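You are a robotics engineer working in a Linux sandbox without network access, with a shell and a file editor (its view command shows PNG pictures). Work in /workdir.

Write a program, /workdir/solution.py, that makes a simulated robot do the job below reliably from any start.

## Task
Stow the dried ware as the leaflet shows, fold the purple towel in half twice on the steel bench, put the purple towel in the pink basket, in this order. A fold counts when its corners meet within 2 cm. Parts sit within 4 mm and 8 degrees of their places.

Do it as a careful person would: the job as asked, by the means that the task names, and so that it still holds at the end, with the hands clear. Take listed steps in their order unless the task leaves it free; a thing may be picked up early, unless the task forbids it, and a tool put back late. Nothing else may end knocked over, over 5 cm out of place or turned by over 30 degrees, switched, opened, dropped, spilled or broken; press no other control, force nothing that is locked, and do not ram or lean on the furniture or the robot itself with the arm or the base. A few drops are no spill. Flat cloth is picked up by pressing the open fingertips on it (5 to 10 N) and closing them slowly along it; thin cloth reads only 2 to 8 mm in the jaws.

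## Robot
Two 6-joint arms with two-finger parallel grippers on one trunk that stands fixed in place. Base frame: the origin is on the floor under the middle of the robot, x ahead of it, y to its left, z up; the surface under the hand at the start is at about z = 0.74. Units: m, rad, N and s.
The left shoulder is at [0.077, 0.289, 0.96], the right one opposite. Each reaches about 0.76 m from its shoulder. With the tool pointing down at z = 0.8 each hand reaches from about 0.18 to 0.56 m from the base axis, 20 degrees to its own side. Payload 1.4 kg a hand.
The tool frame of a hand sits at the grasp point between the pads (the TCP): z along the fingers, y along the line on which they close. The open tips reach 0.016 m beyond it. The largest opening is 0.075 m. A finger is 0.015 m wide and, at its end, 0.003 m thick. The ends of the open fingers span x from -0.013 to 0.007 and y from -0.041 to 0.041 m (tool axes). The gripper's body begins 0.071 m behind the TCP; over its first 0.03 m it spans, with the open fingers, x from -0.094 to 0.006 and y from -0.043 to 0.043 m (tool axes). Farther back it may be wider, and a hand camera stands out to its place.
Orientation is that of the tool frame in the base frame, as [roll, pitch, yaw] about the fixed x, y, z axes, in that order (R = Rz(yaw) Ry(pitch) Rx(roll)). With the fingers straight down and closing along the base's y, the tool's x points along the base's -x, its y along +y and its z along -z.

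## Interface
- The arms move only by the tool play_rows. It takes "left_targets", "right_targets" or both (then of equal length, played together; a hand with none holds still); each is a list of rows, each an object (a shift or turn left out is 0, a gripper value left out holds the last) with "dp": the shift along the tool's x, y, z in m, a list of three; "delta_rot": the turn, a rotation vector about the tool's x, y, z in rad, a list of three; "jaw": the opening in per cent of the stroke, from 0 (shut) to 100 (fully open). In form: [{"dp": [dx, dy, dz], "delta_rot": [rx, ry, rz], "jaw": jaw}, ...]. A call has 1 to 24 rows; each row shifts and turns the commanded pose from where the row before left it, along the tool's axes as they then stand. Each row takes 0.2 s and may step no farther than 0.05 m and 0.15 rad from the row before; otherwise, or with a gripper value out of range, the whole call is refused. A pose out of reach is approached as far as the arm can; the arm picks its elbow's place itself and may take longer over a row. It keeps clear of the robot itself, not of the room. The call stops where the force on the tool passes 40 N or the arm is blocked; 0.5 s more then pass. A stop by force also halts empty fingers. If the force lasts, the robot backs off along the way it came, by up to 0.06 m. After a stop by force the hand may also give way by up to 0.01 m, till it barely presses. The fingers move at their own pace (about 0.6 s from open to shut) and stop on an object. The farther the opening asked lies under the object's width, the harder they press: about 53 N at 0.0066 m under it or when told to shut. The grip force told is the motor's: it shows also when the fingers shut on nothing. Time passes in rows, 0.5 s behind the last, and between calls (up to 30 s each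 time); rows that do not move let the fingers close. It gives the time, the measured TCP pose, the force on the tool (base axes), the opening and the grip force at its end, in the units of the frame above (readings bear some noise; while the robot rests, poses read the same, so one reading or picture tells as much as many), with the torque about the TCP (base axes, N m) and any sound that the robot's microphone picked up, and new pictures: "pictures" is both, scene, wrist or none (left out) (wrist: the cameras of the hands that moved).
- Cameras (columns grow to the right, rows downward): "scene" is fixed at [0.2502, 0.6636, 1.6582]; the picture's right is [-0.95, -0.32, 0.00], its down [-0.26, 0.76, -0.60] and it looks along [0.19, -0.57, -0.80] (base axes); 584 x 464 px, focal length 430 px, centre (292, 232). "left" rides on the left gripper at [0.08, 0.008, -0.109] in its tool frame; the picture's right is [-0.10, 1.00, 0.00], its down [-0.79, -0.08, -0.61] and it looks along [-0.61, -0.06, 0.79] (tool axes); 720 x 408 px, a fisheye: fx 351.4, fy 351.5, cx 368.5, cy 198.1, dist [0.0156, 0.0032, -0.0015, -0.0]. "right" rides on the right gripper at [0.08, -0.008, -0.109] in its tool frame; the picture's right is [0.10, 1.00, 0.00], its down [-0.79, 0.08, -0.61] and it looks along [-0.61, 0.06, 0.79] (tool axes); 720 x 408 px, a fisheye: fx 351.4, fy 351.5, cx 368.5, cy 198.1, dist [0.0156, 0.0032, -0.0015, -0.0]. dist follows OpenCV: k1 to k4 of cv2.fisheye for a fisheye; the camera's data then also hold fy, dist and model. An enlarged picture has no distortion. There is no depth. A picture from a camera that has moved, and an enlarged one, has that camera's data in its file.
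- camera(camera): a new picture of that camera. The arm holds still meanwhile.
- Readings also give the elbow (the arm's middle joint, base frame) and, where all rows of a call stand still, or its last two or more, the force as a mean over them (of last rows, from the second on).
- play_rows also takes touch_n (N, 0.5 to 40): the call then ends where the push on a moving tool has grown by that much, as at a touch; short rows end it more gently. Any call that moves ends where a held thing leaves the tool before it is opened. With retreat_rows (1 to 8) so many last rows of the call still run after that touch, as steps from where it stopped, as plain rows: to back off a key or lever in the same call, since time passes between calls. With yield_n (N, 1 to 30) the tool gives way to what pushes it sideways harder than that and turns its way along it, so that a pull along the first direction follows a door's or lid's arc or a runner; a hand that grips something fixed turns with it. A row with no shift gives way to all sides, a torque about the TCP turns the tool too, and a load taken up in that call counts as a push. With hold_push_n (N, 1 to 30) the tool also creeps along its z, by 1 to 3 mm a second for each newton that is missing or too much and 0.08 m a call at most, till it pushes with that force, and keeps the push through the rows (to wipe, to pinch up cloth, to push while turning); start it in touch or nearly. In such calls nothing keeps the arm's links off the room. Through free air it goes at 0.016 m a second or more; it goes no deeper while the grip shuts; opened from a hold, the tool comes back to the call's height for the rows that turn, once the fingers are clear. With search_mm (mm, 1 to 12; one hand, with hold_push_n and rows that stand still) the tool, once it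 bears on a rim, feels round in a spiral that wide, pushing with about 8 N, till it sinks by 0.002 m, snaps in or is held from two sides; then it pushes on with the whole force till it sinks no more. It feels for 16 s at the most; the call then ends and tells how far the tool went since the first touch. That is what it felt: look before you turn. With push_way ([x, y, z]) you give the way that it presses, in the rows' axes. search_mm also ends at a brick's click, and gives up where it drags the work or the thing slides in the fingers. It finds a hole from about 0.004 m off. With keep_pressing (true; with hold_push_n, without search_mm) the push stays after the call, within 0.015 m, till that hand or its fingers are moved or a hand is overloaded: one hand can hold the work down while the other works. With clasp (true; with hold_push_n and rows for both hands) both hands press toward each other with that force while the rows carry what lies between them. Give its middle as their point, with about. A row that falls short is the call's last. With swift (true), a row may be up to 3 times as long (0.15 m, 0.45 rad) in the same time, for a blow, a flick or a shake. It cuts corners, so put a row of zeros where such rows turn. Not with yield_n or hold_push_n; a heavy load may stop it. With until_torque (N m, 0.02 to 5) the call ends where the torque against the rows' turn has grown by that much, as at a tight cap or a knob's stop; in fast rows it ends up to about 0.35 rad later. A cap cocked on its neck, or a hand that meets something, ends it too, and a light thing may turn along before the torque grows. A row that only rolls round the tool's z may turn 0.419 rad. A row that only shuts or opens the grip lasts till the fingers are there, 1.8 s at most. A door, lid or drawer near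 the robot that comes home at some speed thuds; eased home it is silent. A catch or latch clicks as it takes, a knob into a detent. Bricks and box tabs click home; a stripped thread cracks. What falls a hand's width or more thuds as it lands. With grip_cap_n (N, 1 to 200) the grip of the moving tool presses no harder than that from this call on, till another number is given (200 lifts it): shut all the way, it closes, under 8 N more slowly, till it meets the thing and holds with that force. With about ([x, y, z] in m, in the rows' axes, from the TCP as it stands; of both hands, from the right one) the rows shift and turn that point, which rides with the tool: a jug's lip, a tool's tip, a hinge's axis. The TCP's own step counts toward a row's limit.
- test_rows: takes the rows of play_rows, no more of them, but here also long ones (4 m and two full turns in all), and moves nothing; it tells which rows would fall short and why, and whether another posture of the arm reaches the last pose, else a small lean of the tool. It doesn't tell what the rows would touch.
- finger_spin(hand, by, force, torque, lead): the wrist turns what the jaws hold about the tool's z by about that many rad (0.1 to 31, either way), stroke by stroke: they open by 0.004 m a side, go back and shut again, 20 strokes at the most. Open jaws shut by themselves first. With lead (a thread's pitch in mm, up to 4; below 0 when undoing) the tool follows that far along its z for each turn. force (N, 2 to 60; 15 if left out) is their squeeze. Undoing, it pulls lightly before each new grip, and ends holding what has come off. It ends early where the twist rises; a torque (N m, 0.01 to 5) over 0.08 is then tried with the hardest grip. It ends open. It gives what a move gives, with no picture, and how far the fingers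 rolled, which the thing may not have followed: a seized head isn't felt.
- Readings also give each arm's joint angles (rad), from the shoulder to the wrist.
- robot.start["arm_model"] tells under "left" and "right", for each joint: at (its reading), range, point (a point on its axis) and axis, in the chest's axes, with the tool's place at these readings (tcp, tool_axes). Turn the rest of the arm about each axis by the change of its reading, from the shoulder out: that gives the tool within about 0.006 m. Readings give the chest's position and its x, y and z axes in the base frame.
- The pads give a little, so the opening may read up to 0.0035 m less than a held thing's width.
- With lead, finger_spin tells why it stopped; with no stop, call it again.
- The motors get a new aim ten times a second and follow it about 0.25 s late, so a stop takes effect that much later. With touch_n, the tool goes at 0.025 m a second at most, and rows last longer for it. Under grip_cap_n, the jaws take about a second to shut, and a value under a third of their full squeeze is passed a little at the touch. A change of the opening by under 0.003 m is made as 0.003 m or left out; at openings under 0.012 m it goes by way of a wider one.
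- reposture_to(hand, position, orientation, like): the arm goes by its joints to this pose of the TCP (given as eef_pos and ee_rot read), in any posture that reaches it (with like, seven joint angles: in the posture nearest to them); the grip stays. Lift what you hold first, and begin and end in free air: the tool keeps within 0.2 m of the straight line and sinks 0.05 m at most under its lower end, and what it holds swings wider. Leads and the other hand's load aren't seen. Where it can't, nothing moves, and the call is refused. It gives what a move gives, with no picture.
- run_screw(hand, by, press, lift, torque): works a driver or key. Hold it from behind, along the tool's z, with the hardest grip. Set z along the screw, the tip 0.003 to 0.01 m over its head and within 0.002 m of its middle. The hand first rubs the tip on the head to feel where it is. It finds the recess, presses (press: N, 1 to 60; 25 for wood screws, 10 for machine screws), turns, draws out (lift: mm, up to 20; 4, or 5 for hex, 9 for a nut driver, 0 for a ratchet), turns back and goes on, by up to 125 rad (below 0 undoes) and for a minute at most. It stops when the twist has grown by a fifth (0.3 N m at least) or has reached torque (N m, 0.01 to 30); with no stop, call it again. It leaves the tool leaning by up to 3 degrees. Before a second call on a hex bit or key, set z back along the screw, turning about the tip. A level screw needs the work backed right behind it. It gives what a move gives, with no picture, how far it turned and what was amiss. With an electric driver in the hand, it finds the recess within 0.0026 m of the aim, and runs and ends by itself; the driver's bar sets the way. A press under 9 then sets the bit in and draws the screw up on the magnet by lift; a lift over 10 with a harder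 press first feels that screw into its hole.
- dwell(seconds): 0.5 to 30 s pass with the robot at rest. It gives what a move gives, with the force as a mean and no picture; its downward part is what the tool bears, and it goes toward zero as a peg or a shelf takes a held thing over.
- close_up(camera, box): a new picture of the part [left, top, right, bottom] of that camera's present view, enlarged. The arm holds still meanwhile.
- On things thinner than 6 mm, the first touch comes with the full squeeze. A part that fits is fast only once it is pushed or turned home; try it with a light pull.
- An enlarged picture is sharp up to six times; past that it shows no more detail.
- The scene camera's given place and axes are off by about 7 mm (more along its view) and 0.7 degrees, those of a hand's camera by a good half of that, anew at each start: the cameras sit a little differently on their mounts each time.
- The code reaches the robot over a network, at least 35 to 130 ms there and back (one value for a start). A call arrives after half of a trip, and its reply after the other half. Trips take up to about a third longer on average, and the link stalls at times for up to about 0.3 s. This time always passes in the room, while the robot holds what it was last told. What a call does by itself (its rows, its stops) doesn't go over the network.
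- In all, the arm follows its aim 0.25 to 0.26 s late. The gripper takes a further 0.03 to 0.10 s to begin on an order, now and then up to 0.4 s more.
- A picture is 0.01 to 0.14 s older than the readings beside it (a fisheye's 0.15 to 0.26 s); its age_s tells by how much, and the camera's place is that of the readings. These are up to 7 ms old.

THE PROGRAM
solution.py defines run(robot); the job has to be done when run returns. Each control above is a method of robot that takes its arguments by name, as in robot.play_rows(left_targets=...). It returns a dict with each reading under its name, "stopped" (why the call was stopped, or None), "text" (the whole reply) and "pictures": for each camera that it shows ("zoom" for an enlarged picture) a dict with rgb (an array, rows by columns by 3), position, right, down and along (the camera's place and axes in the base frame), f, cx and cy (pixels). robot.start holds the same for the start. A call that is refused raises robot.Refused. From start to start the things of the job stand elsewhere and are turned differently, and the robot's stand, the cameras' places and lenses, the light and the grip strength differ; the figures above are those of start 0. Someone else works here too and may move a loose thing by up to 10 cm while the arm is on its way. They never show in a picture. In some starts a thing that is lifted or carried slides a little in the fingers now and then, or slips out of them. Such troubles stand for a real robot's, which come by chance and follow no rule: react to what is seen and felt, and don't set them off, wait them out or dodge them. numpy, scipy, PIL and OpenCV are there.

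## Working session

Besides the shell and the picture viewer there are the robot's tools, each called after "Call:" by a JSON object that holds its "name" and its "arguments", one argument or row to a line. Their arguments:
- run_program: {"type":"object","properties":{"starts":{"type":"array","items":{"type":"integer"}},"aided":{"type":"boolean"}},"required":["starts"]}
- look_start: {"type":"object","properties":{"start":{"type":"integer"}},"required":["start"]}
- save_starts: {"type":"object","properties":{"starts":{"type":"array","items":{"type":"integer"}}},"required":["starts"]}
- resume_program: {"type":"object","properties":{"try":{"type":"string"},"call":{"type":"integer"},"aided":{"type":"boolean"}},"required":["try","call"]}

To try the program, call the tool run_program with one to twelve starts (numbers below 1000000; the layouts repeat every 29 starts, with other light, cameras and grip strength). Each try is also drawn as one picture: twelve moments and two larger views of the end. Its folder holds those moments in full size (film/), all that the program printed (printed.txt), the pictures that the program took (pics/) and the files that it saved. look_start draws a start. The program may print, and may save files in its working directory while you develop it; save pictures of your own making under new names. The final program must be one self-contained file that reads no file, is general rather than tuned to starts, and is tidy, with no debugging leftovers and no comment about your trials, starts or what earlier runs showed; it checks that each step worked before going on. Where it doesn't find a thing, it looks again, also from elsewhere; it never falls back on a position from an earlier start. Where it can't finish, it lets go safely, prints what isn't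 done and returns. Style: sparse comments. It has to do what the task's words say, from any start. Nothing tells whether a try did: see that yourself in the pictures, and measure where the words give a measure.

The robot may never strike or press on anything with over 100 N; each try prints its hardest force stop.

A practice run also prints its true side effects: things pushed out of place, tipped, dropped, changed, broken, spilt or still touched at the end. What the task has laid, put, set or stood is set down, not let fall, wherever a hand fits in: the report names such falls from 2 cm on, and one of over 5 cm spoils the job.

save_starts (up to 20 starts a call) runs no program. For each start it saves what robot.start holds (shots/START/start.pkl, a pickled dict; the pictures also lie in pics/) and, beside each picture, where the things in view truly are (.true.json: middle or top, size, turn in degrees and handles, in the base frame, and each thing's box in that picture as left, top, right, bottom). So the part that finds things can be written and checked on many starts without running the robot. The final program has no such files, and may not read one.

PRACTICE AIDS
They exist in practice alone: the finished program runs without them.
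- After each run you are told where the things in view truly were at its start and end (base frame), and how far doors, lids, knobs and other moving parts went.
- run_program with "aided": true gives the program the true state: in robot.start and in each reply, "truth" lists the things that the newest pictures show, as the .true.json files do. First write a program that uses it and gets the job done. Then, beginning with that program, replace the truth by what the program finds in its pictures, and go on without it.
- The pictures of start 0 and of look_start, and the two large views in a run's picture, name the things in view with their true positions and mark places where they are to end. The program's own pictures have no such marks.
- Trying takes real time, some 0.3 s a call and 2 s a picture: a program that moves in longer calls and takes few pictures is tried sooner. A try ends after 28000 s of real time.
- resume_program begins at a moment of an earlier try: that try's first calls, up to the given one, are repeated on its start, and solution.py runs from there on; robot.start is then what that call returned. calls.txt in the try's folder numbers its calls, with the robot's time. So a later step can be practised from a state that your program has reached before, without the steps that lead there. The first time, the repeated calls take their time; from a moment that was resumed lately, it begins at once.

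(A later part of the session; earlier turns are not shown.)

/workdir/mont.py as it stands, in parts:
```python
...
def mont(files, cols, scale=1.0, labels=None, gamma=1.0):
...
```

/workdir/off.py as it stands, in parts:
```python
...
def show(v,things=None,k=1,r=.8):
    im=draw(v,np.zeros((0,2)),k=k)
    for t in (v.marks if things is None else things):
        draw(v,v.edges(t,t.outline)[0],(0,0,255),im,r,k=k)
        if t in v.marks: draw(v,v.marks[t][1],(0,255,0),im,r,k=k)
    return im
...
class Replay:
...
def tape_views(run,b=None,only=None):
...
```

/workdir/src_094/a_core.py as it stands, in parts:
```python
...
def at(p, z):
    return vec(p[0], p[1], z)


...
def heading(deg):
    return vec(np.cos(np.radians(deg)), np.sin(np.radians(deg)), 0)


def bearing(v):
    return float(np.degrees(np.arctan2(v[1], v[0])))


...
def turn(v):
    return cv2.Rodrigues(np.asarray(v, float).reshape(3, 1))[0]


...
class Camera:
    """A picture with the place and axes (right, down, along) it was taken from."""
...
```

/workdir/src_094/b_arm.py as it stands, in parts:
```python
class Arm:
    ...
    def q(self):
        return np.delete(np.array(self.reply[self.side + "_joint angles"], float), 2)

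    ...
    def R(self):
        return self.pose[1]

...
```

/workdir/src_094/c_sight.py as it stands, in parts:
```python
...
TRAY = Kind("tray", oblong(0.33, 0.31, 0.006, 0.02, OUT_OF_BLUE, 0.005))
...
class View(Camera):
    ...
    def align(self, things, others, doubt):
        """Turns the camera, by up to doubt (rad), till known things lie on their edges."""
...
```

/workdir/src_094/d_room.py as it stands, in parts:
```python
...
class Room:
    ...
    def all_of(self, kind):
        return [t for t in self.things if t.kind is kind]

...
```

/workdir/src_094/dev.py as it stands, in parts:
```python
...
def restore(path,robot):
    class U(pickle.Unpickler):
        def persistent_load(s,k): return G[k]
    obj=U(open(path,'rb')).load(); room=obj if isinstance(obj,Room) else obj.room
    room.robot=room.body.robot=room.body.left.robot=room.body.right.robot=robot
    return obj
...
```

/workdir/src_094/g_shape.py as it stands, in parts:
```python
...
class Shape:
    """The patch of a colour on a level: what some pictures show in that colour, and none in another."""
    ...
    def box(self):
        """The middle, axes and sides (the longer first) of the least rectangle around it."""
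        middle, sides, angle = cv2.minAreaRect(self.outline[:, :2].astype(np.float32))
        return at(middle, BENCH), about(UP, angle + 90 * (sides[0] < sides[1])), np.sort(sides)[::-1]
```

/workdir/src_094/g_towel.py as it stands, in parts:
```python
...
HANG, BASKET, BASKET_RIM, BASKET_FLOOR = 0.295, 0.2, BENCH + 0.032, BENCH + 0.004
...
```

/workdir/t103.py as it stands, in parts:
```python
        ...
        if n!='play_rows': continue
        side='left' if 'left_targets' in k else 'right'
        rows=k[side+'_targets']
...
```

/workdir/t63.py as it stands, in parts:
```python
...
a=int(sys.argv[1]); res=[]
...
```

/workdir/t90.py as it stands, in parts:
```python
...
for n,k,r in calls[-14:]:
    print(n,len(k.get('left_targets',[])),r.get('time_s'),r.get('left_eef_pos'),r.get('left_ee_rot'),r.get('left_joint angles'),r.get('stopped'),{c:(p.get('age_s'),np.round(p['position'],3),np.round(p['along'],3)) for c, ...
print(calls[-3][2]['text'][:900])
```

```bash
cd /workdir && cat e11.py; sed -n 60,72p src/dev.py; cat > t114.py <<'E'
from off import *
import re
def sq(v,place):
    sh=Shape([v],place,pink,BASKET_RIM); place,axes,sides=sh.box(); f=(bearing(axes[:,0])+45)%90-45
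    return place+heading(f)*(((sh.outline-place)@heading(f)).max()-BASKET/2),sides
for run in sys.argv[1:]:
    r=Replay(run); room=restore(f'/workdir/runs/{run}/room3.ck',r); b=room.body
    n=len(r.calls); idx=[i for i,c in enumerate(r.calls) if c[0]=='camera'][-9:]
    _,V=tape_views(run,b,lambda i:i in idx)
    for v in V:
        if v.arm.side!='left' or v.R[0,2]<.6 or v.p[2]<.95: continue
        T=[t for t in v.truth if 'basket' in t['name']][0]; B=at(T.get('top',T.get('centre')),BASKET_RIM)
        p0,R0=v.p.copy(),v.R.copy(); line='%s %d'%(run[-3:],v.call)
        for k in (None,0,.05,-.05):
            v.p,v.R=p0.copy(),turn(R0[:,0]*(k or 0))@R0
            if k is not None: v.align([t for t in room.things if t.landmark and np.linalg.norm(t.p-v.p)<.8],room.things,.06)
            p,s=sq(v,B); line+=' | %5.0f %4.0f w%.0f %.0f'%(*((p-B)*1e3)[:2],*(s*1e3))
        print(line,flush=True)
E
(time python3 t114.py 090_start189 090_start190 090_start191 090_start192 090_start193 090_start194 > /tmp/a1 2>&1 &  python3 t114.py 090_start195 090_start196 090_start197 090_start198 090_start199 090_start200 > /tmp/a2 2>&1; wait); cat /tmp/a1 /tmp/a2
```

```text
real_run=run
def staged(cls,tag):
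  class S(cls):
    def run(s):
      r=s.room.robot
      for c in r.calls: tru(c[2]); towel(c[2],s.room)
      s.room.sxy=STANDXY[0]
      if tag=='1': report(s.room)
      else: s.body.dwell(); checkpoint('room'+tag,r,s.room)
      try: super().run()
      except Exception as e: log('END',tag,repr(e),s.body.reply['time_s']); raise
      log('DONE'+tag,tru(r.last,9) if tag=='1' else htru(r.last),s.body.reply['time_s'],'wall %.0f'%(time.time()-T0))
  return S
T0=time.time()
STEPS=[(n,staged(c,str(i+1))) for i,(n,c) in enumerate(STEPS)]
def run(robot):
  robot=Tape(robot)
  try: real_run(robot)
  finally: log('wall %.0f cpu %.0f'%(time.time()-T0,time.process_time())); robot.save(); pickle.dump(SHOTS,open('shots.pkl','wb'))
def restore(path,robot):
    class U(pickle.Unpickler):
        def persistent_load(s,k): return G[k]
    obj=U(open(path,'rb')).load(); room=obj if isinstance(obj,Room) else obj.room
    room.robot=room.body.robot=room.body.left.robot=room.body.right.robot=robot
    return obj
G=globals()
def lnear(rep,p):
    T=things(rep,'ladle'); return min(T,key=lambda t:np.linalg.norm(vec(*t['centre'])-p)) if T else None
def ltru(rep,p):
    t=lnear(rep,p); return t and '(%.0f %.0f %.0f) yaw %d tilt %d'%(*(vec(*t['centre'])*1e3),t['yaw'],t['tilt'])
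LCENTRE=vec(.09,0,.009)
def lerr(rep,l):
189 563 |   -75  -66 w140 82 |   -78  -65 w137 81 |   -78  -66 w138 81 |   -77  -66 w138 81
189 566 |     8    1 w207 206 |     5    5 w207 206 |     2    3 w205 205 |     7    6 w209 207
189 568 |     8    1 w213 206 |     8    5 w215 208 |    -5    5 w204 202 |     5    2 w213 205
189 588 |     5   -2 w206 206 |     4    2 w206 205 |     4    2 w205 204 |     5    3 w206 206
189 597 |     7    1 w213 206 |     6    5 w214 207 |     5    4 w213 205 |     7    7 w215 207
189 599 |     7    2 w213 207 |     2    9 w211 205 |    -1    7 w209 203 |     6    2 w214 205
Traceback (most recent call last):
  File "/workdir/t114.py", line 7, in <module>
    r=Replay(run); room=restore(f'/workdir/runs/{run}/room3.ck',r); b=room.body
  File "/workdir/off.py", line 54, in __init__
    def __init__(s,run): s.start,s.calls=pickle.load(open(f'/workdir/runs/{run}/tape.pkl','rb')); s.i=0; s.Refused=RuntimeError; s.run=run
                                                     ~~~~^^^^^^^^^^^^^^^^^^^^^^^^^^^^^^^^^^^^^^
FileNotFoundError: [Errno 2] No such file or directory: '/workdir/runs/090_start190/tape.pkl'
195 546 |  -124  -72 w96 61 |  -124  -65 w96 61 |  -126  -68 w95 61 |  -124  -65 w96 61
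195 549 |    11    5 w213 206 |     6    6 w212 205 |     6    9 w211 203 |     7    7 w213 205
195 551 |    11    6 w216 207 |     6    7 w214 205 |     5    6 w213 206 |     4    8 w215 202
195 571 |    11    3 w211 206 |     8    8 w210 206 |     7    9 w209 205 |     9   11 w212 206
195 580 |     8    5 w220 207 |     7    8 w219 202 |     2    7 w216 201 |    10    8 w221 203
196 538 |     6   -0 w211 205 |     0    4 w209 203 |    -0    4 w208 202 |     1    5 w209 203
196 540 |     6    2 w214 206 |     6    8 w217 207 |     2    5 w212 203 |     4    7 w216 206
196 559 |     5   -0 w210 204 |    -0    4 w207 201 |    -3    3 w205 199 |    -0    4 w209 201
196 568 |     5    0 w211 205 |     0    5 w208 202 |    -1    5 w207 202 |     0    4 w208 202
197 561 |    -0   -4 w211 205 |    -2   -3 w209 203 |    -1   -2 w211 204 |     0    1 w213 204
197 563 |     4   -3 w217 206 |     4   -1 w216 205 |    -0   -1 w215 205 |     1   -2 w215 205
197 582 |     0   -5 w211 205 |     0   -1 w211 203 |    -0   -1 w210 205 |     0   -0 w211 205
197 584 |     4   -3 w215 206 |     0   -2 w212 204 |    -1   -1 w213 207 |     1   -2 w213 204
197 593 |     3   -4 w212 205 |    -2   -1 w209 205 |    -1   -1 w211 204 |    -0   -1 w210 203
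197 595 |     2   -3 w214 206 |    -1   -3 w211 202 |    -3   -2 w212 205 |     1   -2 w214 204
198 563 |    13   -1 w224 209 |    14    1 w225 209 |    12    0 w223 207 |    22    4 w231 209
198 583 |    13   -2 w222 209 |    27    6 w234 213 |     8   -1 w219 205 |    32    7 w237 215
198 585 |    16    4 w228 209 |    15    5 w228 210 |     6    2 w218 207 |    13    5 w228 209
198 594 |   191   -3 w324 268 |   102    5 w280 239 |    36   -0 w237 216 |   199    6 w336 248
198 596 |    10   -1 w221 207 |    10   -0 w220 206 |     5   -1 w216 205 |     8   -1 w218 203
198 598 |    12    1 w225 207 |     7    3 w221 207 |     5    3 w219 206 |    13    5 w227 208
199 560 |     6    1 w217 205 |    17    9 w226 210 |    10    6 w220 206 |    16    9 w226 209
199 581 |     4    0 w215 205 |    17   10 w226 210 |     4    5 w214 202 |    15    9 w224 209
199 583 |     5    3 w218 204 |     8    3 w219 203 |    13    6 w223 209 |    16    7 w227 209
199 591 |    73   -2 w252 229 |    30   10 w235 215 |     9    5 w219 205 |    39    9 w238 216
199 593 |     4    0 w214 205 |    13    5 w221 209 |    13    5 w221 209 |     9    6 w219 205
200 608 |   -76  -65 w153 86 |   -76  -63 w152 86 |   -77  -62 w151 86 |   -76  -62 w152 86
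200 611 |    13   -8 w216 209 |     0   -5 w210 207 |    -1   -5 w209 207 |     1   -4 w210 207
200 613 |     3   -5 w208 206 |    11    1 w213 210 |     4   -0 w211 209 |    11   -1 w211 208
200 615 |     3   -9 w213 207 |     7   -5 w217 208 |    -8    1 w205 205 |     4   -6 w215 207
200 635 |   -68   -2 w188 186 |   -12   -4 w215 202 |   -85    9 w183 179 |     1   -5 w220 203
200 644 |     5   -6 w207 206 |    -3   -7 w204 203 |    -6   -9 w201 200 |    -1   -6 w205 204
real	0m4.510s
user	0m4.150s
sys	0m0.260s
```

```bash
cd /workdir && cat > t115.py <<'E'
from off import *
ims=[]
for run,ks in (('090_start198',(583,594)),('090_start199',(581,591)),('090_start200',(611,635))):
    r=Replay(run); room=restore(f'/workdir/runs/{run}/room3.ck',r); b=room.body
    _,V=tape_views(run,b,lambda i:i in ks)
    for v in V:
        im=show(v,[room.stand]+room.all_of(TRAY)); im=np.ascontiguousarray(im[::-1,::-1]); cv2.putText(im,'%s %d'%(run[-3:],v.call),(30,14),0,.45,(0,255,255),1); ims.append(im)
        c=Camera(v.data); print(run,v.call,c.p,c.R[:,2],v.q,v.data.get('age_s'),[ (r.calls[i][0],len(r.calls[i][1].get('left_targets',[])),r.calls[i][2].get('time_s'),r.calls[i][2].get('stopped')) for i in range(v.call-3,v.call+1)])
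        print('   ',np.delete(r.calls[v.call-2][2]['left_joint angles'],2))
cv2.imwrite('v/a.png',mont(ims,2,1))
E
python3 t115.py
```

```text
090_start198 583 [0.3876 0.2735 1.0369] [ 0.8897 -0.0604 -0.4526] [0.073 0.438 1.337 0.923 1.583 0.091] 0.216 [('play_rows', 4, 924.1, None), ('play_rows', 6, 925.8, None), ('play_rows', 22, 930.8, None), ('camera', 0, None, None)]
    [0.07  0.703 1.702 0.122 1.923 1.698]
090_start198 594 [0.3879 0.2764 1.0358] [ 0.8957 -0.068  -0.4394] [0.07  0.429 1.351 0.904 1.581 0.075] 0.22 [('play_rows', 4, 942.4, None), ('reposture_to', 0, 943.2, None), ('play_rows', 11, 945.9, None), ('camera', 0, None, None)]
    [-0.03   1.117  0.794  0.834  1.573  0.04 ]
090_start199 581 [0.3901 0.2547 1.0393] [ 0.8865 -0.1663 -0.4318] [0.148 0.447 1.311 0.92  1.578 0.035] 0.245 [('play_rows', 4, 928.0, None), ('play_rows', 6, 929.7, None), ('play_rows', 22, 934.7, None), ('camera', 0, None, None)]
    [0.162 0.684 1.724 0.138 1.972 1.717]
090_start199 591 [0.3878 0.2554 1.0366] [ 0.8815 -0.1724 -0.4397] [0.15  0.443 1.328 0.915 1.578 0.028] 0.245 [('play_rows', 4, 945.2, None), ('reposture_to', 0, 946.0, None), ('play_rows', 11, 948.8, None), ('camera', 0, None, None)]
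    [0.045 1.075 0.869 0.789 1.585 0.054]
090_start200 611 [0.4313 0.2457 1.0852] [ 0.8571 -0.1631 -0.4886] [0.152 0.826 0.518 1.401 1.571 0.047] 0.19 [('camera', 0, None, None), ('play_rows', 0, 1025.3, None), ('play_rows', 11, 1028.2, None), ('camera', 0, None, None)]
    [0.506 0.469 1.559 1.077 1.555 0.538]
090_start200 635 [0.3617 0.2456 1.0532] [ 0.8693 -0.212  -0.4464] [0.187 0.349 1.396 0.953 1.557 0.04 ] 0.216 [('play_rows', 6, 1072.5, None), ('play_rows', 22, 1077.0, None), ('play_rows', 6, 1078.9, None), ('camera', 0, None, None)]
    [0.148 0.934 0.351 1.389 1.574 0.117]
```

View /workdir/v/a.png

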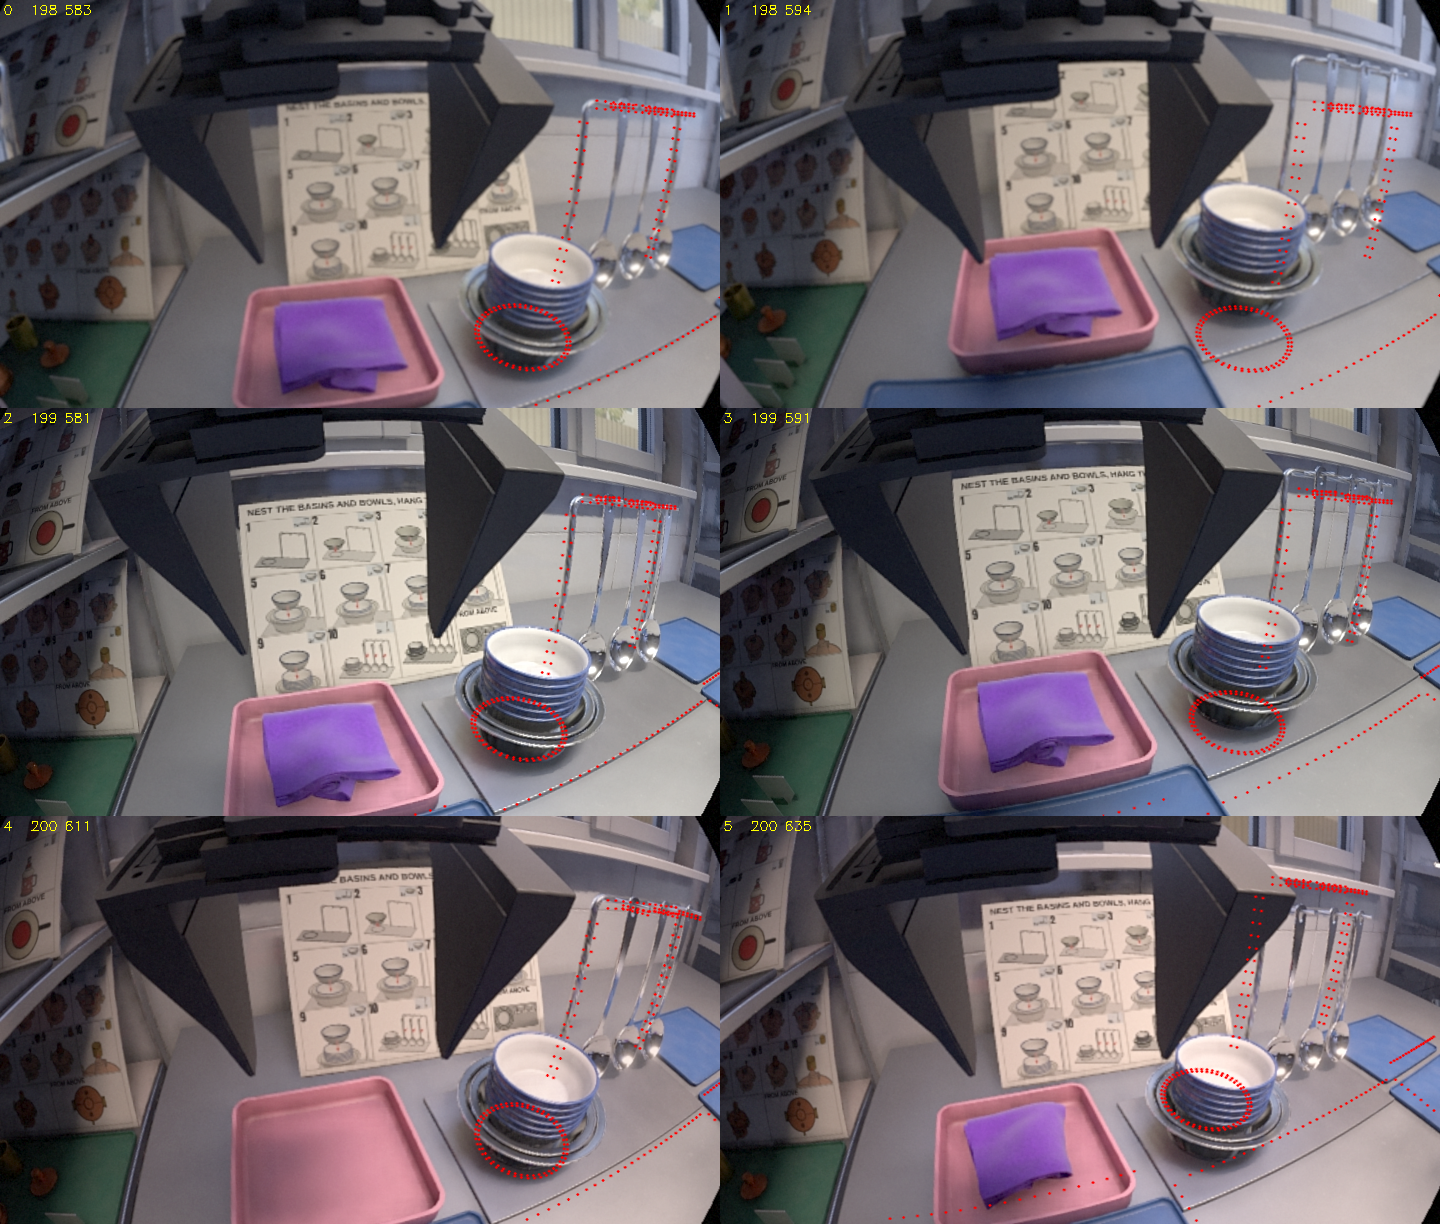

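```bash
cd /workdir; grep -n "def move" -A48 src/b_arm.py; grep -n "def travel" -A32 src/e_ware.py; grep -n "def play" -A36 src/b_arm.py
```

```text
163:    def move(self, paths, step=0.035, angle=0.12, jaw=None, rest=0, **options):
164-        rows = {arm: [] for arm in paths}
165-        for aims in self.aims(paths, step, angle):
166-            n = max(steps_between(arm.aim, aim, 0.049, 0.147) for arm, aim in aims.items())
167-            for arm, aim in aims.items():
168-                rows[arm] += [arm.row_to(blend(arm.aim, aim, 1 / (n - i)), jaw) for i in range(n)]
169-        for arm in paths:
170-            rows[arm] += [{}] * rest
171-        return self.play(rows, **options)
172-
173-    def go(self, arm, p, R=None, **options):
174-        return self.move({arm: [(p, R)]}, **options)
175-
176-    def shift(self, arm, by, **options):
177-        return self.go(arm, arm.goal()[0] + by, **options)
178-
179-    def trim(self, arm, p, R, within=0.001, tries=3):
180-        """Corrects the command till the soft joints have brought the hand to a pose."""
181-        for _ in range(tries):
182-            (at_p, at_R), (aim_p, aim_R) = arm.pose, arm.goal()
183-            if np.linalg.norm(p - at_p) < within and np.linalg.norm(turn_of(R @ at_R.T)) < 0.02:
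184-                break
185-            self.go(arm, aim_p + p - at_p, R @ at_R.T @ aim_R, step=0.01, rest=1)
186-
187-    def grip(self, arms, gap, rows=1, by=0 * UP, **options):
188-        """Brings the jaws to a gap, in so many even rows, while the hands shift by a little."""
189-        return self.play({arm: [arm.row_to((arm.aim[0] + arm.aim[1] @ arm.R.T @ by / rows, arm.aim[1]), g)
190-                                for g in np.linspace(arm.gap, gap, rows + 1)[1:]] for arm in arms}, **options)
191-
192-    def anchor(self, arms):
193-        """Pressing shifts the robot's own command by an unknown amount; in free air, this sets it anew."""
194-        for arm in arms:
195-            with suppress(self.robot.Refused):
196-                self.take(self.robot.reposture_to(
197-                    hand=arm.side, position=arm.aim[0].tolist(), like=self.reply[arm.side + "_joint angles"],
198-                    orientation=Rotation.from_matrix(arm.aim[1]).as_euler("xyz").tolist()))
199-
200-    def dwell(self, seconds=0.5):
201-        return self.take(self.robot.dwell(seconds=seconds))
58:    def travel(self, arm, p, R, over=0.9, **options):
59-        """Goes up, across and down to a pose."""
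60-        start, R0 = arm.goal()
61-        path = [(at(start, over), R0)] if start[2] < over - 0.01 and dist(start, p) > 0.03 else []
62-        if p[2] < over - 0.01 and dist(start, p) > 0.03:
63-            path.append((at(p, over), R))
64-        self.body.move({arm: [*path, (p, R)]}, **options)
65-
66-    def park(self, arm, **options):
67-        if dist(arm.p, (0.26, 0.33 * arm.sign)) > 0.02:
68-            self.travel(arm, vec(0.26, 0.33 * arm.sign, 0.97), tool(), 0.95, **options)
69-
70-    def withdraw(self, arm):
71-        """Lets go where the hand is, and backs out along the fingers."""
72-        arm.burden, arm.aim = 0, arm.read_pose()
73-        with suppress(Again):
74-            self.body.grip([arm], min(arm.gap + 0.012, OPEN))
75-        for way in (-0.04 * arm.R[:, 2], 0.04 * UP):
76-            with suppress(Again):
77-                self.body.shift(arm, way, step=0.012)
78-
79-    def in_hand(self, arm, view, held):
80-        """The held thing (kind, place and axes in the hand), measured anew."""
81-        (p, R), (kind, offset, axes) = view.hand, held
82-        fits = []
83-        for spread, first in zip(SLIPS[kind is LADLE], (2500, 12000, 30000)):
84-            thing = Thing(kind, p + R @ offset, R @ axes, vec(*spread), (p + 0.01 * R[:, 2], R))
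85-            fits.append((view.polish(thing, first=first) - 0.01 * len(fits), thing))
86-            if fits[-1][0] > CLEAR[kind] + 0.1 * (kind is LADLE):
87-                break
88-        clear, thing = max(fits, key=lambda f: f[0])
89-        log('   in hand', ytru(self.room.robot.last, thing), np.round([f[0] for f in fits], 2), (thing.x[:3] * 1e3).round(1), np.degrees(thing.x[3:]).round(1), 'tilt %.1f' % thing.tilt, arm.gap)
90-        if arm.gap < 0.0012 or clear < 0.6 * CLEAR[kind]:
126:    def play(self, rows, **options):
127-        """rows: {arm: list}. Tells whether it ended at a touch that was asked for; other stops raise Again."""
128-        count = len(next(iter(rows.values())))
129-        size = int(np.ceil(count / np.ceil(count / 24)))
130-        for i in range(0, count, size):
131-            try:
132-                reply = self.take(self.robot.play_rows(
133-                    **{arm.side + "_targets": r[i:i + size] for arm, r in rows.items()}, **options))
134-                stopped = reply["stopped"] or ("out of reach" if "hand out of reach" in reply["text"] else None)
135-            except self.robot.Refused as why:
136-                stopped = f"refused: {why}"
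137-            if stopped:
138-                for arm in rows:
139-                    arm.aim = arm.read_pose()
140-                if "as much as was asked" in stopped:
141-                    return True
142-                raise (OutOfReach if "reach" in stopped else Again)(stopped)
143-        for arm in rows:
144-            if "hold_push_n" in options or np.linalg.norm(arm.read_pose()[0] - arm.aim[0]) > 0.02:
145-                arm.aim = arm.read_pose()
146-        return False
147-
148-    def aims(self, paths, step, angle):
149-        """Commands along paths {arm: [(p, R), ...]} of equal length; R None keeps the axes."""
150-        now, aims = {arm: arm.goal() for arm in paths}, []
151-        for legs in zip(*paths.values()):
152-            to = {arm: (np.asarray(p, float), now[arm][1] if R is None else R) for arm, (p, R) in zip(paths, legs)}
153-            stages = [to]
154-            if any(np.linalg.norm(turn_of(now[arm][1].T @ to[arm][1])) > 1.6 for arm in paths):
155-                stages = [{arm: arm.midway(now[arm], to[arm]) for arm in paths}, to]
156-            for to in stages:
157-                n = max(steps_between(now[arm], to[arm], step, angle) for arm in paths)
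158-                aims += [{arm: arm.chain.pose(arm.solve(*arm.leaned(*blend(now[arm], to[arm], (i + 1) / n)))[0])
159-                          for arm in paths} for i in range(n)]
160-                now = to
161-        return aims
162-
```

```bash
cd /workdir && cat > t116.py <<'E'
from off import *
for run in sys.argv[1:]:
    if not os.path.exists(f'runs/{run}/tape.pkl'): continue
    r=Replay(run); room=restore(f'/workdir/runs/{run}/room3.ck',r); b=room.body
    n=len(r.calls); idx=[i for i,c in enumerate(r.calls) if c[0]=='camera']
    _,V=tape_views(run,b,lambda i:i in idx[-45:])
    L=[t for t in room.things if t.landmark]; out=''
    for v in V:
        p0,R0=v.p.copy(),v.R.copy()
        v.align([t for t in L if np.linalg.norm(t.p-v.p)<.8],room.things,.14)
        a=np.degrees(R0.T@Rotation.from_matrix(v.R@R0.T).as_rotvec())
        if np.linalg.norm(a)>1.6: out+='\n   %d %s %s rot %s q %s prev %s'%(v.call,v.arm.side[0],p0.round(2),a.round(1),v.q.round(2),[(c[0][:4],len(c[1].get(v.arm.side+'_targets',[]))) for c in r.calls[v.call-2:v.call]])
    print(run,len(V),out,flush=True)
E
(time python3 t116.py 090_start189 090_start190 090_start191 090_start192 090_start193 090_start194 090_start195 > /tmp/a1 2>&1 &  python3 t116.py  090_start196 090_start197 090_start198 090_start199 090_start200 > /tmp/a2 2>&1; wait); cat /tmp/a1 /tmp/a2
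```

```text
090_start189 45 
   433 r [ 0.44 -0.26  0.93] rot [ 1.5  0.5 -0.6] q [ 0.15  0.2   2.35 -0.92  1.73 -0.05] prev [('play', 4), ('play', 4)]
   441 r [ 0.47 -0.26  0.93] rot [-1.7 -0.  -0.9] q [ 0.05  0.27  2.25 -0.89  1.16 -0.06] prev [('came', 0), ('play', 8)]
   445 r [ 0.44 -0.1   0.92] rot [1.8 0.4 1.3] q [ 0.57  0.39  2.1  -0.86  2.16 -0.04] prev [('came', 0), ('play', 7)]
   455 l [0.32 0.16 1.06] rot [-0.4  1.3 -1. ] q [ 0.61  0.51  1.25  1.34  1.56 -0.24] prev [('play', 1), ('play', 11)]
   489 l [0.27 0.21 0.92] rot [-1.8 -3.5 -2.2] q [ 0.8   0.13  2.3   0.55  1.41 -0.92] prev [('came', 0), ('play', 16)]
   506 l [0.27 0.22 0.92] rot [-1.1 -1.9 -0.7] q [ 0.81  0.1   2.34  0.55  1.4  -0.95] prev [('came', 0), ('play', 15)]
   599 l [0.39 0.23 1.05] rot [ 1.4 -1.7  0.7] q [0.17 0.49 1.21 1.09 1.69 0.28] prev [('came', 0), ('play', 6)]
090_start191 45 
   430 r [ 0.49 -0.26  0.93] rot [-2.6 -0.1  0.6] q [ 0.16  0.3   2.18 -0.97  1.79  0.08] prev [('came', 0), ('play', 8)]
   440 r [ 0.46 -0.35  0.94] rot [ 1.2 -1.3  0. ] q [-0.19  0.18  2.34 -1.03  0.92  0.05] prev [('came', 0), ('play', 8)]
   442 r [ 0.44 -0.2   0.94] rot [-1.1  0.7 -1.4] q [ 0.42  0.22  2.29 -1.03  2.38  0.06] prev [('came', 0), ('play', 11)]
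   448 r [ 0.44 -0.12  0.94] rot [-1.9 -1.6  0.9] q [ 0.61  0.33  2.13 -0.97  2.57  0.07] prev [('came', 0), ('play', 11)]
   450 r [ 0.43 -0.11  0.94] rot [-0.9 -1.6  0.2] q [ 0.61  0.28  2.21 -1.    2.21  0.06] prev [('came', 0), ('play', 7)]
   452 r [ 0.45 -0.19  0.94] rot [-1.7  0.9 -1.3] q [ 0.29  0.2   2.31 -1.02  1.4   0.06] prev [('came', 0), ('play', 8)]
   454 r [ 0.44 -0.04  0.94] rot [-3.  -2.6  0.7] q [ 0.76  0.49  1.88 -0.89  2.73  0.07] prev [('came', 0), ('play', 11)]
   476 l [0.28 0.22 0.92] rot [-0.8 -1.9 -0.5] q [ 0.74  0.18  2.26  0.6   1.4  -1.02] prev [('came', 0), ('play', 17)]
   494 r [ 0.25 -0.18  0.95] rot [0.5 0.8 2.1] q [ 0.89  0.07  2.15  0.66  1.37 -0.61] prev [('play', 22), ('came', 0)]
   549 l [0.33 0.36 1.07] rot [-3.1 -1.7  0.3] q [ 0.09  0.35  1.49  1.3   1.57 -0.76] prev [('play', 2), ('play', 15)]
   602 l [0.37 0.23 1.06] rot [ 1.3 -1.   1.2] q [0.13 0.52 1.17 1.13 1.69 0.27] prev [('came', 0), ('play', 6)]
090_start192 45 
   358 r [ 0.49 -0.47  0.9 ] rot [ 1.7 -0.4 -1.6] q [-0.38  0.82  1.21  0.41  1.57  0.01] prev [('came', 0), ('play', 13)]
   387 r [ 0.49 -0.36  0.92] rot [-1.9 -0.3 -0.4] q [-0.16  0.35  2.2  -0.97  1.38 -0.01] prev [('play', 15), ('play', 7)]
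   392 r [ 0.5  -0.36  0.93] rot [-2.  -0.5 -0.4] q [-0.14  0.34  2.17 -0.94  1.42 -0.03] prev [('play', 2), ('dwel', 0)]
   397 r [ 0.5  -0.36  0.93] rot [-1.6 -0.4  2. ] q [-0.14  0.33  2.17 -0.9   1.44 -0.03] prev [('play', 2), ('dwel', 0)]
   401 r [ 0.51 -0.36  0.93] rot [ 2.1 -1.   1.7] q [-0.13  0.36  2.08 -0.82  1.44 -0.04] prev [('play', 2), ('play', 8)]
   477 l [0.26 0.16 0.95] rot [-0.9 -1.8 -0.4] q [ 0.88  0.17  2.07  0.75  1.36 -0.7 ] prev [('play', 12), ('play', 22)]
   478 r [ 0.26 -0.28  0.95] rot [ 0.5 -1.3  1.1] q [ 0.54 -0.16  2.4   0.77  1.31 -1.03] prev [('play', 22), ('came', 0)]
   511 l [0.25 0.06 0.91] rot [-1.4 -1.6  0.8] q [0.56 0.35 2.13 0.1  1.25 0.74] prev [('play', 2), ('play', 14)]
090_start193 45 
   426 r [ 0.47 -0.27  0.93] rot [ 1.6 -0.   0.7] q [ 0.12  0.23  2.19 -0.81  1.69  0.04] prev [('dwel', 0), ('came', 0)]
   443 r [ 0.43 -0.27  0.93] rot [ 0.4 -1.4  2. ] q [ 0.15  0.09  2.46 -1.04  1.74  0.03] prev [('play', 4), ('play', 4)]
   451 r [ 0.45 -0.26  0.93] rot [ 2.7 -0.6  0.9] q [ 0.05  0.18  2.35 -1.04  1.17  0.03] prev [('came', 0), ('play', 8)]
   455 r [ 0.43 -0.11  0.93] rot [-0.2  2.7  0.8] q [ 0.6   0.29  2.19 -0.98  2.2   0.04] prev [('came', 0), ('play', 7)]
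   483 r [ 0.4  -0.18  0.91] rot [-1.1  1.2  1.6] q [ 0.62  0.37  1.97  0.74  1.37 -1.59] prev [('play', 17), ('came', 0)]
   497 r [ 0.25 -0.19  0.95] rot [0.3 1.  1.6] q [ 0.86  0.06  2.16  0.68  1.35 -0.67] prev [('play', 22), ('came', 0)]
   573 l [0.37 0.22 1.05] rot [ 0.3 -2.   0.5] q [0.15 0.44 1.27 1.03 1.71 0.33] prev [('came', 0), ('play', 6)]
090_start194 45 
   410 r [ 0.49 -0.37  0.93] rot [-0.1  1.7 -0.1] q [-0.19  0.32  2.17 -0.9   1.3   0.04] prev [('play', 2), ('dwel', 0)]
   421 r [ 0.5  -0.37  0.93] rot [-1.7 -0.7 -0.7] q [-0.18  0.36  2.09 -0.84  1.3   0.03] prev [('dwel', 0), ('play', 8)]
   432 r [ 0.45 -0.29  0.93] rot [ 1.5  2.  -1.1] q [ 0.09  0.2   2.34 -0.99  2.01  0.07] prev [('came', 0), ('play', 11)]
   481 r [ 0.23 -0.29  0.95] rot [0.3 1.3 1.4] q [ 0.51 -0.2   2.42  0.74  1.33 -0.81] prev [('play', 22), ('came', 0)]
   486 l [0.25 0.17 0.96] rot [-0.1  1.7  0.1] q [ 0.91  0.14  2.1   0.69  1.36 -0.65] prev [('play', 18), ('play', 13)]
   487 r [ 0.23 -0.29  0.95] rot [-0.2  2.2  1.4] q [ 0.51 -0.19  2.42  0.74  1.32 -0.81] prev [('play', 13), ('came', 0)]
   511 l [0.23 0.19 0.83] rot [ 1.9  0.5 -0.4] q [ 0.1   0.63  2.5  -0.71  0.57  0.67] prev [('play', 0), ('play', 16)]
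   565 l [0.34 0.08 0.98] rot [ 4.5 -9.3 -2.2] q [ 0.44 -0.16  2.45  0.14  2.17  1.91] prev [('play', 13), ('play', 21)]
090_start195 45 
   397 r [ 0.52 -0.44  0.91] rot [ 3.3 -0.5 -3.1] q [-0.29  1.    0.87  0.63  1.6   0.  ] prev [('came', 0), ('play', 14)]
   432 r [ 0.54 -0.3   0.93] rot [ 0.2 -3.6  1.9] q [ 0.02  0.53  1.88 -0.75  1.66 -0.  ] prev [('play', 2), ('dwel', 0)]
   437 r [ 0.56 -0.3   0.93] rot [-1.6 -0.5 -0.2] q [ 0.02  0.59  1.79 -0.73  1.67 -0.  ] prev [('play', 2), ('play', 8)]
   444 r [ 0.49 -0.31  0.94] rot [-1.7 -0.1 -0.4] q [ 0.    0.36  2.12 -0.84  1.58 -0.01] prev [('play', 4), ('play', 4)]
   446 r [ 0.52 -0.39  0.94] rot [ 0.4  0.4 -3.1] q [-0.27  0.49  1.92 -0.76  0.83 -0.02] prev [('came', 0), ('play', 8)]
   450 r [ 0.49 -0.23  0.94] rot [1.8 0.2 1.2] q [ 0.21  0.38  2.08 -0.82  1.79 -0.01] prev [('came', 0), ('play', 7)]
   452 r [ 0.52 -0.31  0.94] rot [ 1.6 -0.2 -0.1] q [-0.08  0.45  1.98 -0.8   1.02 -0.02] prev [('came', 0), ('play', 8)]
   460 r [ 0.5  -0.08  0.94] rot [1.2 1.2 0.1] q [ 0.55  0.63  1.67 -0.66  2.51  0.  ] prev [('came', 0), ('play', 11)]
   470 r [ 0.37 -0.36  0.92] rot [-1.4  1.6  0.4] q [ 0.11  0.22  2.21  0.84  1.38 -1.83] prev [('play', 16), ('came', 0)]
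   484 r [ 0.25 -0.23  0.95] rot [1.6 0.5 3.2] q [ 0.65  0.    2.26  0.75  1.37 -0.75] prev [('play', 22), ('came', 0)]
   488 r [ 0.25 -0.23  0.96] rot [-0.4  1.3  2.1] q [ 0.66  0.    2.25  0.75  1.38 -0.74] prev [('play', 22), ('came', 0)]
   528 l [0.37 0.31 1.08] rot [-1.4 -1.  -0.1] q [ 0.2   0.49  1.28  1.32  1.54 -0.56] prev [('play', 2), ('play', 15)]
   543 l [0.37 0.31 1.08] rot [-2.6  0.1  0.9] q [ 0.22  0.48  1.31  1.31  1.54 -0.56] prev [('play', 2), ('play', 17)]
   562 l [0.39 0.14 0.99] rot [ 1.3 -2.7 -0.7] q [ 0.21 -0.1   2.41 -0.03  2.01  1.72] prev [('play', 13), ('play', 21)]
090_start196 45 
   391 r [ 0.45 -0.37  0.93] rot [ 0.8 -1.3  1.2] q [-0.24  0.25  2.26 -0.96  0.83 -0.04] prev [('came', 0), ('play', 8)]
   395 r [ 0.46 -0.47  0.91] rot [ 1.8 -0.2 -1.6] q [-0.39  0.76  1.31  0.34  1.58 -0.03] prev [('came', 0), ('play', 14)]
   422 r [ 0.47 -0.36  0.92] rot [-2.4 -0.7  1.9] q [-0.16  0.3   2.2  -0.9   1.4  -0.03] prev [('play', 15), ('play', 7)]
   427 r [ 0.48 -0.36  0.92] rot [-0.9  0.8 -2.4] q [-0.15  0.31  2.16 -0.86  1.38 -0.05] prev [('play', 2), ('dwel', 0)]
   438 r [ 0.43 -0.36  0.92] rot [ 1.5 -1.4 -0.7] q [-0.17  0.14  2.4  -0.97  1.39 -0.04] prev [('play', 4), ('play', 4)]
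   450 r [ 0.43 -0.2   0.93] rot [-1.9  1.3  0. ] q [ 0.32  0.18  2.34 -0.97  1.89 -0.03] prev [('came', 0), ('play', 7)]
   454 r [ 0.44 -0.13  0.93] rot [ 1.  -0.5  1.3] q [ 0.53  0.35  2.12 -0.9   2.47 -0.02] prev [('came', 0), ('play', 11)]
   492 r [ 0.25 -0.29  0.96] rot [0.3 1.  1.7] q [ 0.56 -0.17  2.4   0.76  1.34 -1.05] prev [('play', 22), ('came', 0)]
   512 l [0.24 0.18 0.83] rot [ 1.7  1.  -3.2] q [ 0.12  0.6   2.57 -0.8   0.63  0.76] prev [('play', 0), ('play', 16)]
   532 l [0.35 0.25 1.06] rot [-3.7 -0.3  1. ] q [ 0.36  0.48  1.31  1.35  1.57 -0.38] prev [('play', 2), ('play', 15)]
090_start197 45 
   422 r [ 0.47 -0.32  0.92] rot [-1.2  0.6  1.7] q [-0.04  0.3   2.21 -0.91  1.46 -0.06] prev [('play', 4), ('came', 0)]
   423 r [ 0.47 -0.32  0.92] rot [-0.9  0.1  1.4] q [-0.04  0.3   2.21 -0.91  1.46 -0.06] prev [('came', 0), ('came', 0)]
   434 r [ 0.46 -0.32  0.95] rot [-1.2 -2.4 -2. ] q [-0.04  0.24  2.06 -0.53  1.46 -0.07] prev [('play', 2), ('dwel', 0)]
   438 r [ 0.47 -0.32  0.95] rot [-2.1  0.1 -1. ] q [-0.04  0.3   1.93 -0.4   1.47 -0.08] prev [('play', 2), ('play', 8)]
   448 r [ 0.45 -0.4   0.93] rot [ 0.7 -1.3 -0.7] q [-0.34  0.28  2.22 -0.95  0.72 -0.07] prev [('came', 0), ('play', 8)]
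   450 r [ 0.44 -0.25  0.93] rot [ 3.6 -1.5 -1.8] q [ 0.23  0.23  2.29 -0.98  2.14 -0.06] prev [('came', 0), ('play', 11)]
   454 r [ 0.45 -0.32  0.93] rot [ 1.4 -1.6  2.2] q [-0.12  0.23  2.29 -0.97  0.93 -0.06] prev [('came', 0), ('play', 8)]
   519 l [0.22 0.23 0.83] rot [ 0.3  0.3 -1.6] q [-0.07  0.56  2.6  -0.65  0.52  0.47] prev [('play', 0), ('play', 16)]
   565 l [0.25 0.23 0.83] rot [ 0.8  0.2 -1.6] q [-0.04  0.59  2.45 -0.52  0.51  0.46] prev [('came', 0), ('play', 16)]
   573 l [0.34 0.14 0.98] rot [  4.  -10.8  -2.3] q [ 0.25 -0.3   2.56  0.04  2.04  1.69] prev [('play', 13), ('play', 21)]
090_start198 45 
   426 r [ 0.54 -0.26  0.92] rot [ 3.5 -1.  -1.6] q [ 0.11  0.46  2.01 -0.95  1.68  0.08] prev [('play', 2), ('dwel', 0)]
   432 r [ 0.53 -0.26  0.93] rot [1.6 0.3 0.2] q [ 0.11  0.43  1.99 -0.86  1.68  0.08] prev [('dwel', 0), ('came', 0)]
   448 r [ 0.51 -0.34  0.93] rot [ 0.2  1.7 -0.5] q [-0.16  0.38  2.09 -0.96  0.95  0.07] prev [('came', 0), ('play', 8)]
   462 r [ 0.5  -0.03  0.93] rot [ 2.4  2.2 -0.3] q [ 0.67  0.66  1.62 -0.76  2.64  0.08] prev [('came', 0), ('play', 11)]
   516 l [0.33 0.29 1.07] rot [ 2.7  0.8 -1.3] q [ 0.27  0.46  1.36  1.42  1.57 -0.46] prev [('play', 3), ('play', 11)]
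   522 l [0.26 0.3  0.83] rot [1.7 0.4 0. ] q [-0.21  0.69  2.18  0.19  0.45  0.11] prev [('play', 0), ('play', 16)]
   583 l [0.38 0.28 1.04] rot [-1.2  1.9  1.8] q [0.07 0.44 1.34 0.92 1.58 0.09] prev [('play', 6), ('play', 22)]
   594 l [0.38 0.28 1.04] rot [ 5.3 -0.   1.1] q [0.07 0.43 1.35 0.9  1.58 0.08] prev [('repo', 0), ('play', 11)]
090_start199 45 
   408 r [ 0.51 -0.44  0.91] rot [ 1.4 -0.4 -1.6] q [-0.3   0.9   1.06  0.46  1.61 -0.  ] prev [('came', 0), ('play', 14)]
   442 r [ 0.53 -0.31  0.91] rot [-1.2 -0.7  1. ] q [ 0.01  0.48  2.01 -0.98  1.6  -0.02] prev [('play', 2), ('dwel', 0)]
   443 r [ 0.53 -0.31  0.91] rot [-0.7 -0.7  1.4] q [ 0.01  0.48  2.01 -0.98  1.6  -0.02] prev [('dwel', 0), ('came', 0)]
   455 r [ 0.48 -0.31  0.93] rot [ 0.2 -1.9  1.1] q [-0.    0.29  2.2  -0.94  1.57 -0.01] prev [('play', 4), ('play', 4)]
   471 r [ 0.49 -0.08  0.93] rot [1.4 1.6 1.3] q [ 0.58  0.55  1.78 -0.77  2.53  0.02] prev [('came', 0), ('play', 11)]
   499 r [ 0.24 -0.24  0.96] rot [0.1 1.6 0.8] q [ 0.73 -0.06  2.3   0.67  1.4  -0.66] prev [('play', 22), ('came', 0)]
   538 l [0.35 0.31 1.06] rot [-1.9 -0.8  0.4] q [ 0.21  0.48  1.31  1.38  1.57 -0.56] prev [('play', 2), ('play', 15)]
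   560 l [0.39 0.25 1.03] rot [-1.7  1.7  1.1] q [0.15 0.45 1.3  0.94 1.58 0.03] prev [('play', 0), ('play', 10)]
   562 l [0.28 0.23 0.83] rot [ 2.1  0.4 -1.3] q [-0.04  0.66  2.26 -0.28  0.52  0.5 ] prev [('came', 0), ('play', 16)]
   581 l [0.39 0.25 1.03] rot [-1.8  1.2  0.7] q [0.15 0.45 1.31 0.92 1.58 0.04] prev [('play', 6), ('play', 22)]
090_start200 45 
   454 r [ 0.48 -0.15  0.93] rot [1.1 1.1 0.6] q [ 0.37  0.4   2.05 -0.89  1.9   0.  ] prev [('came', 0), ('play', 7)]
   460 r [ 0.48 -0.15  0.93] rot [1.6 0.3 0.3] q [ 0.38  0.41  2.05 -0.88  1.91  0.  ] prev [('came', 0), ('play', 7)]
   473 r [ 0.49 -0.15  0.93] rot [ 0.2 -1.5  0.9] q [ 0.38  0.41  2.05 -0.91  1.89  0.  ] prev [('play', 4), ('play', 5)]
   477 r [ 0.5  -0.08  0.94] rot [1.1 1.7 1.4] q [ 0.55  0.58  1.77 -0.79  2.44  0.01] prev [('came', 0), ('play', 11)]
   520 l [0.29 0.03 0.91] rot [-0.4 -3.1  0.9] q [ 1.08  0.59  1.64  0.71  1.41 -0.7 ] prev [('came', 0), ('play', 14)]
   532 l [0.26 0.2  0.95] rot [ 0.6 -1.5 -0.4] q [ 0.8   0.02  2.23  0.66  1.37 -0.73] prev [('play', 14), ('play', 22)]
   533 r [ 0.24 -0.24  0.95] rot [0.7 1.3 1.7] q [ 0.64 -0.03  2.28  0.69  1.31 -0.74] prev [('play', 22), ('came', 0)]
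   563 l [0.34 0.24 1.06] rot [-0.2  2.1  0.6] q [ 0.39  0.46  1.34  1.3   1.56 -0.37] prev [('play', 3), ('play', 17)]
   569 l [0.26 0.23 0.83] rot [ 0.9  1.4 -0.3] q [-0.07  0.6   2.46 -0.5   0.51  0.48] prev [('play', 0), ('play', 16)]
   589 l [0.36 0.3  1.06] rot [-1.1 -1.6 -0.3] q [ 0.22  0.47  1.32  1.31  1.55 -0.52] prev [('play', 2), ('play', 15)]
   615 l [0.45 0.31 1.05] rot [2.  0.6 0.2] q [ 0.04  0.72  0.84  1.2   1.45 -0.28] prev [('came', 0), ('play', 8)]
   617 l [0.29 0.22 0.83] rot [ 0.9  0.4 -1.7] q [-0.05  0.62  2.34 -0.46  0.52  0.53] prev [('came', 0), ('play', 16)]
   635 l [0.37 0.24 1.05] rot [-3.6 -0.3 -0.6] q [0.19 0.35 1.4  0.95 1.56 0.04] prev [('play', 22), ('play', 6)]
real	2m15.619s
user	2m11.708s
sys	0m2.205s
```

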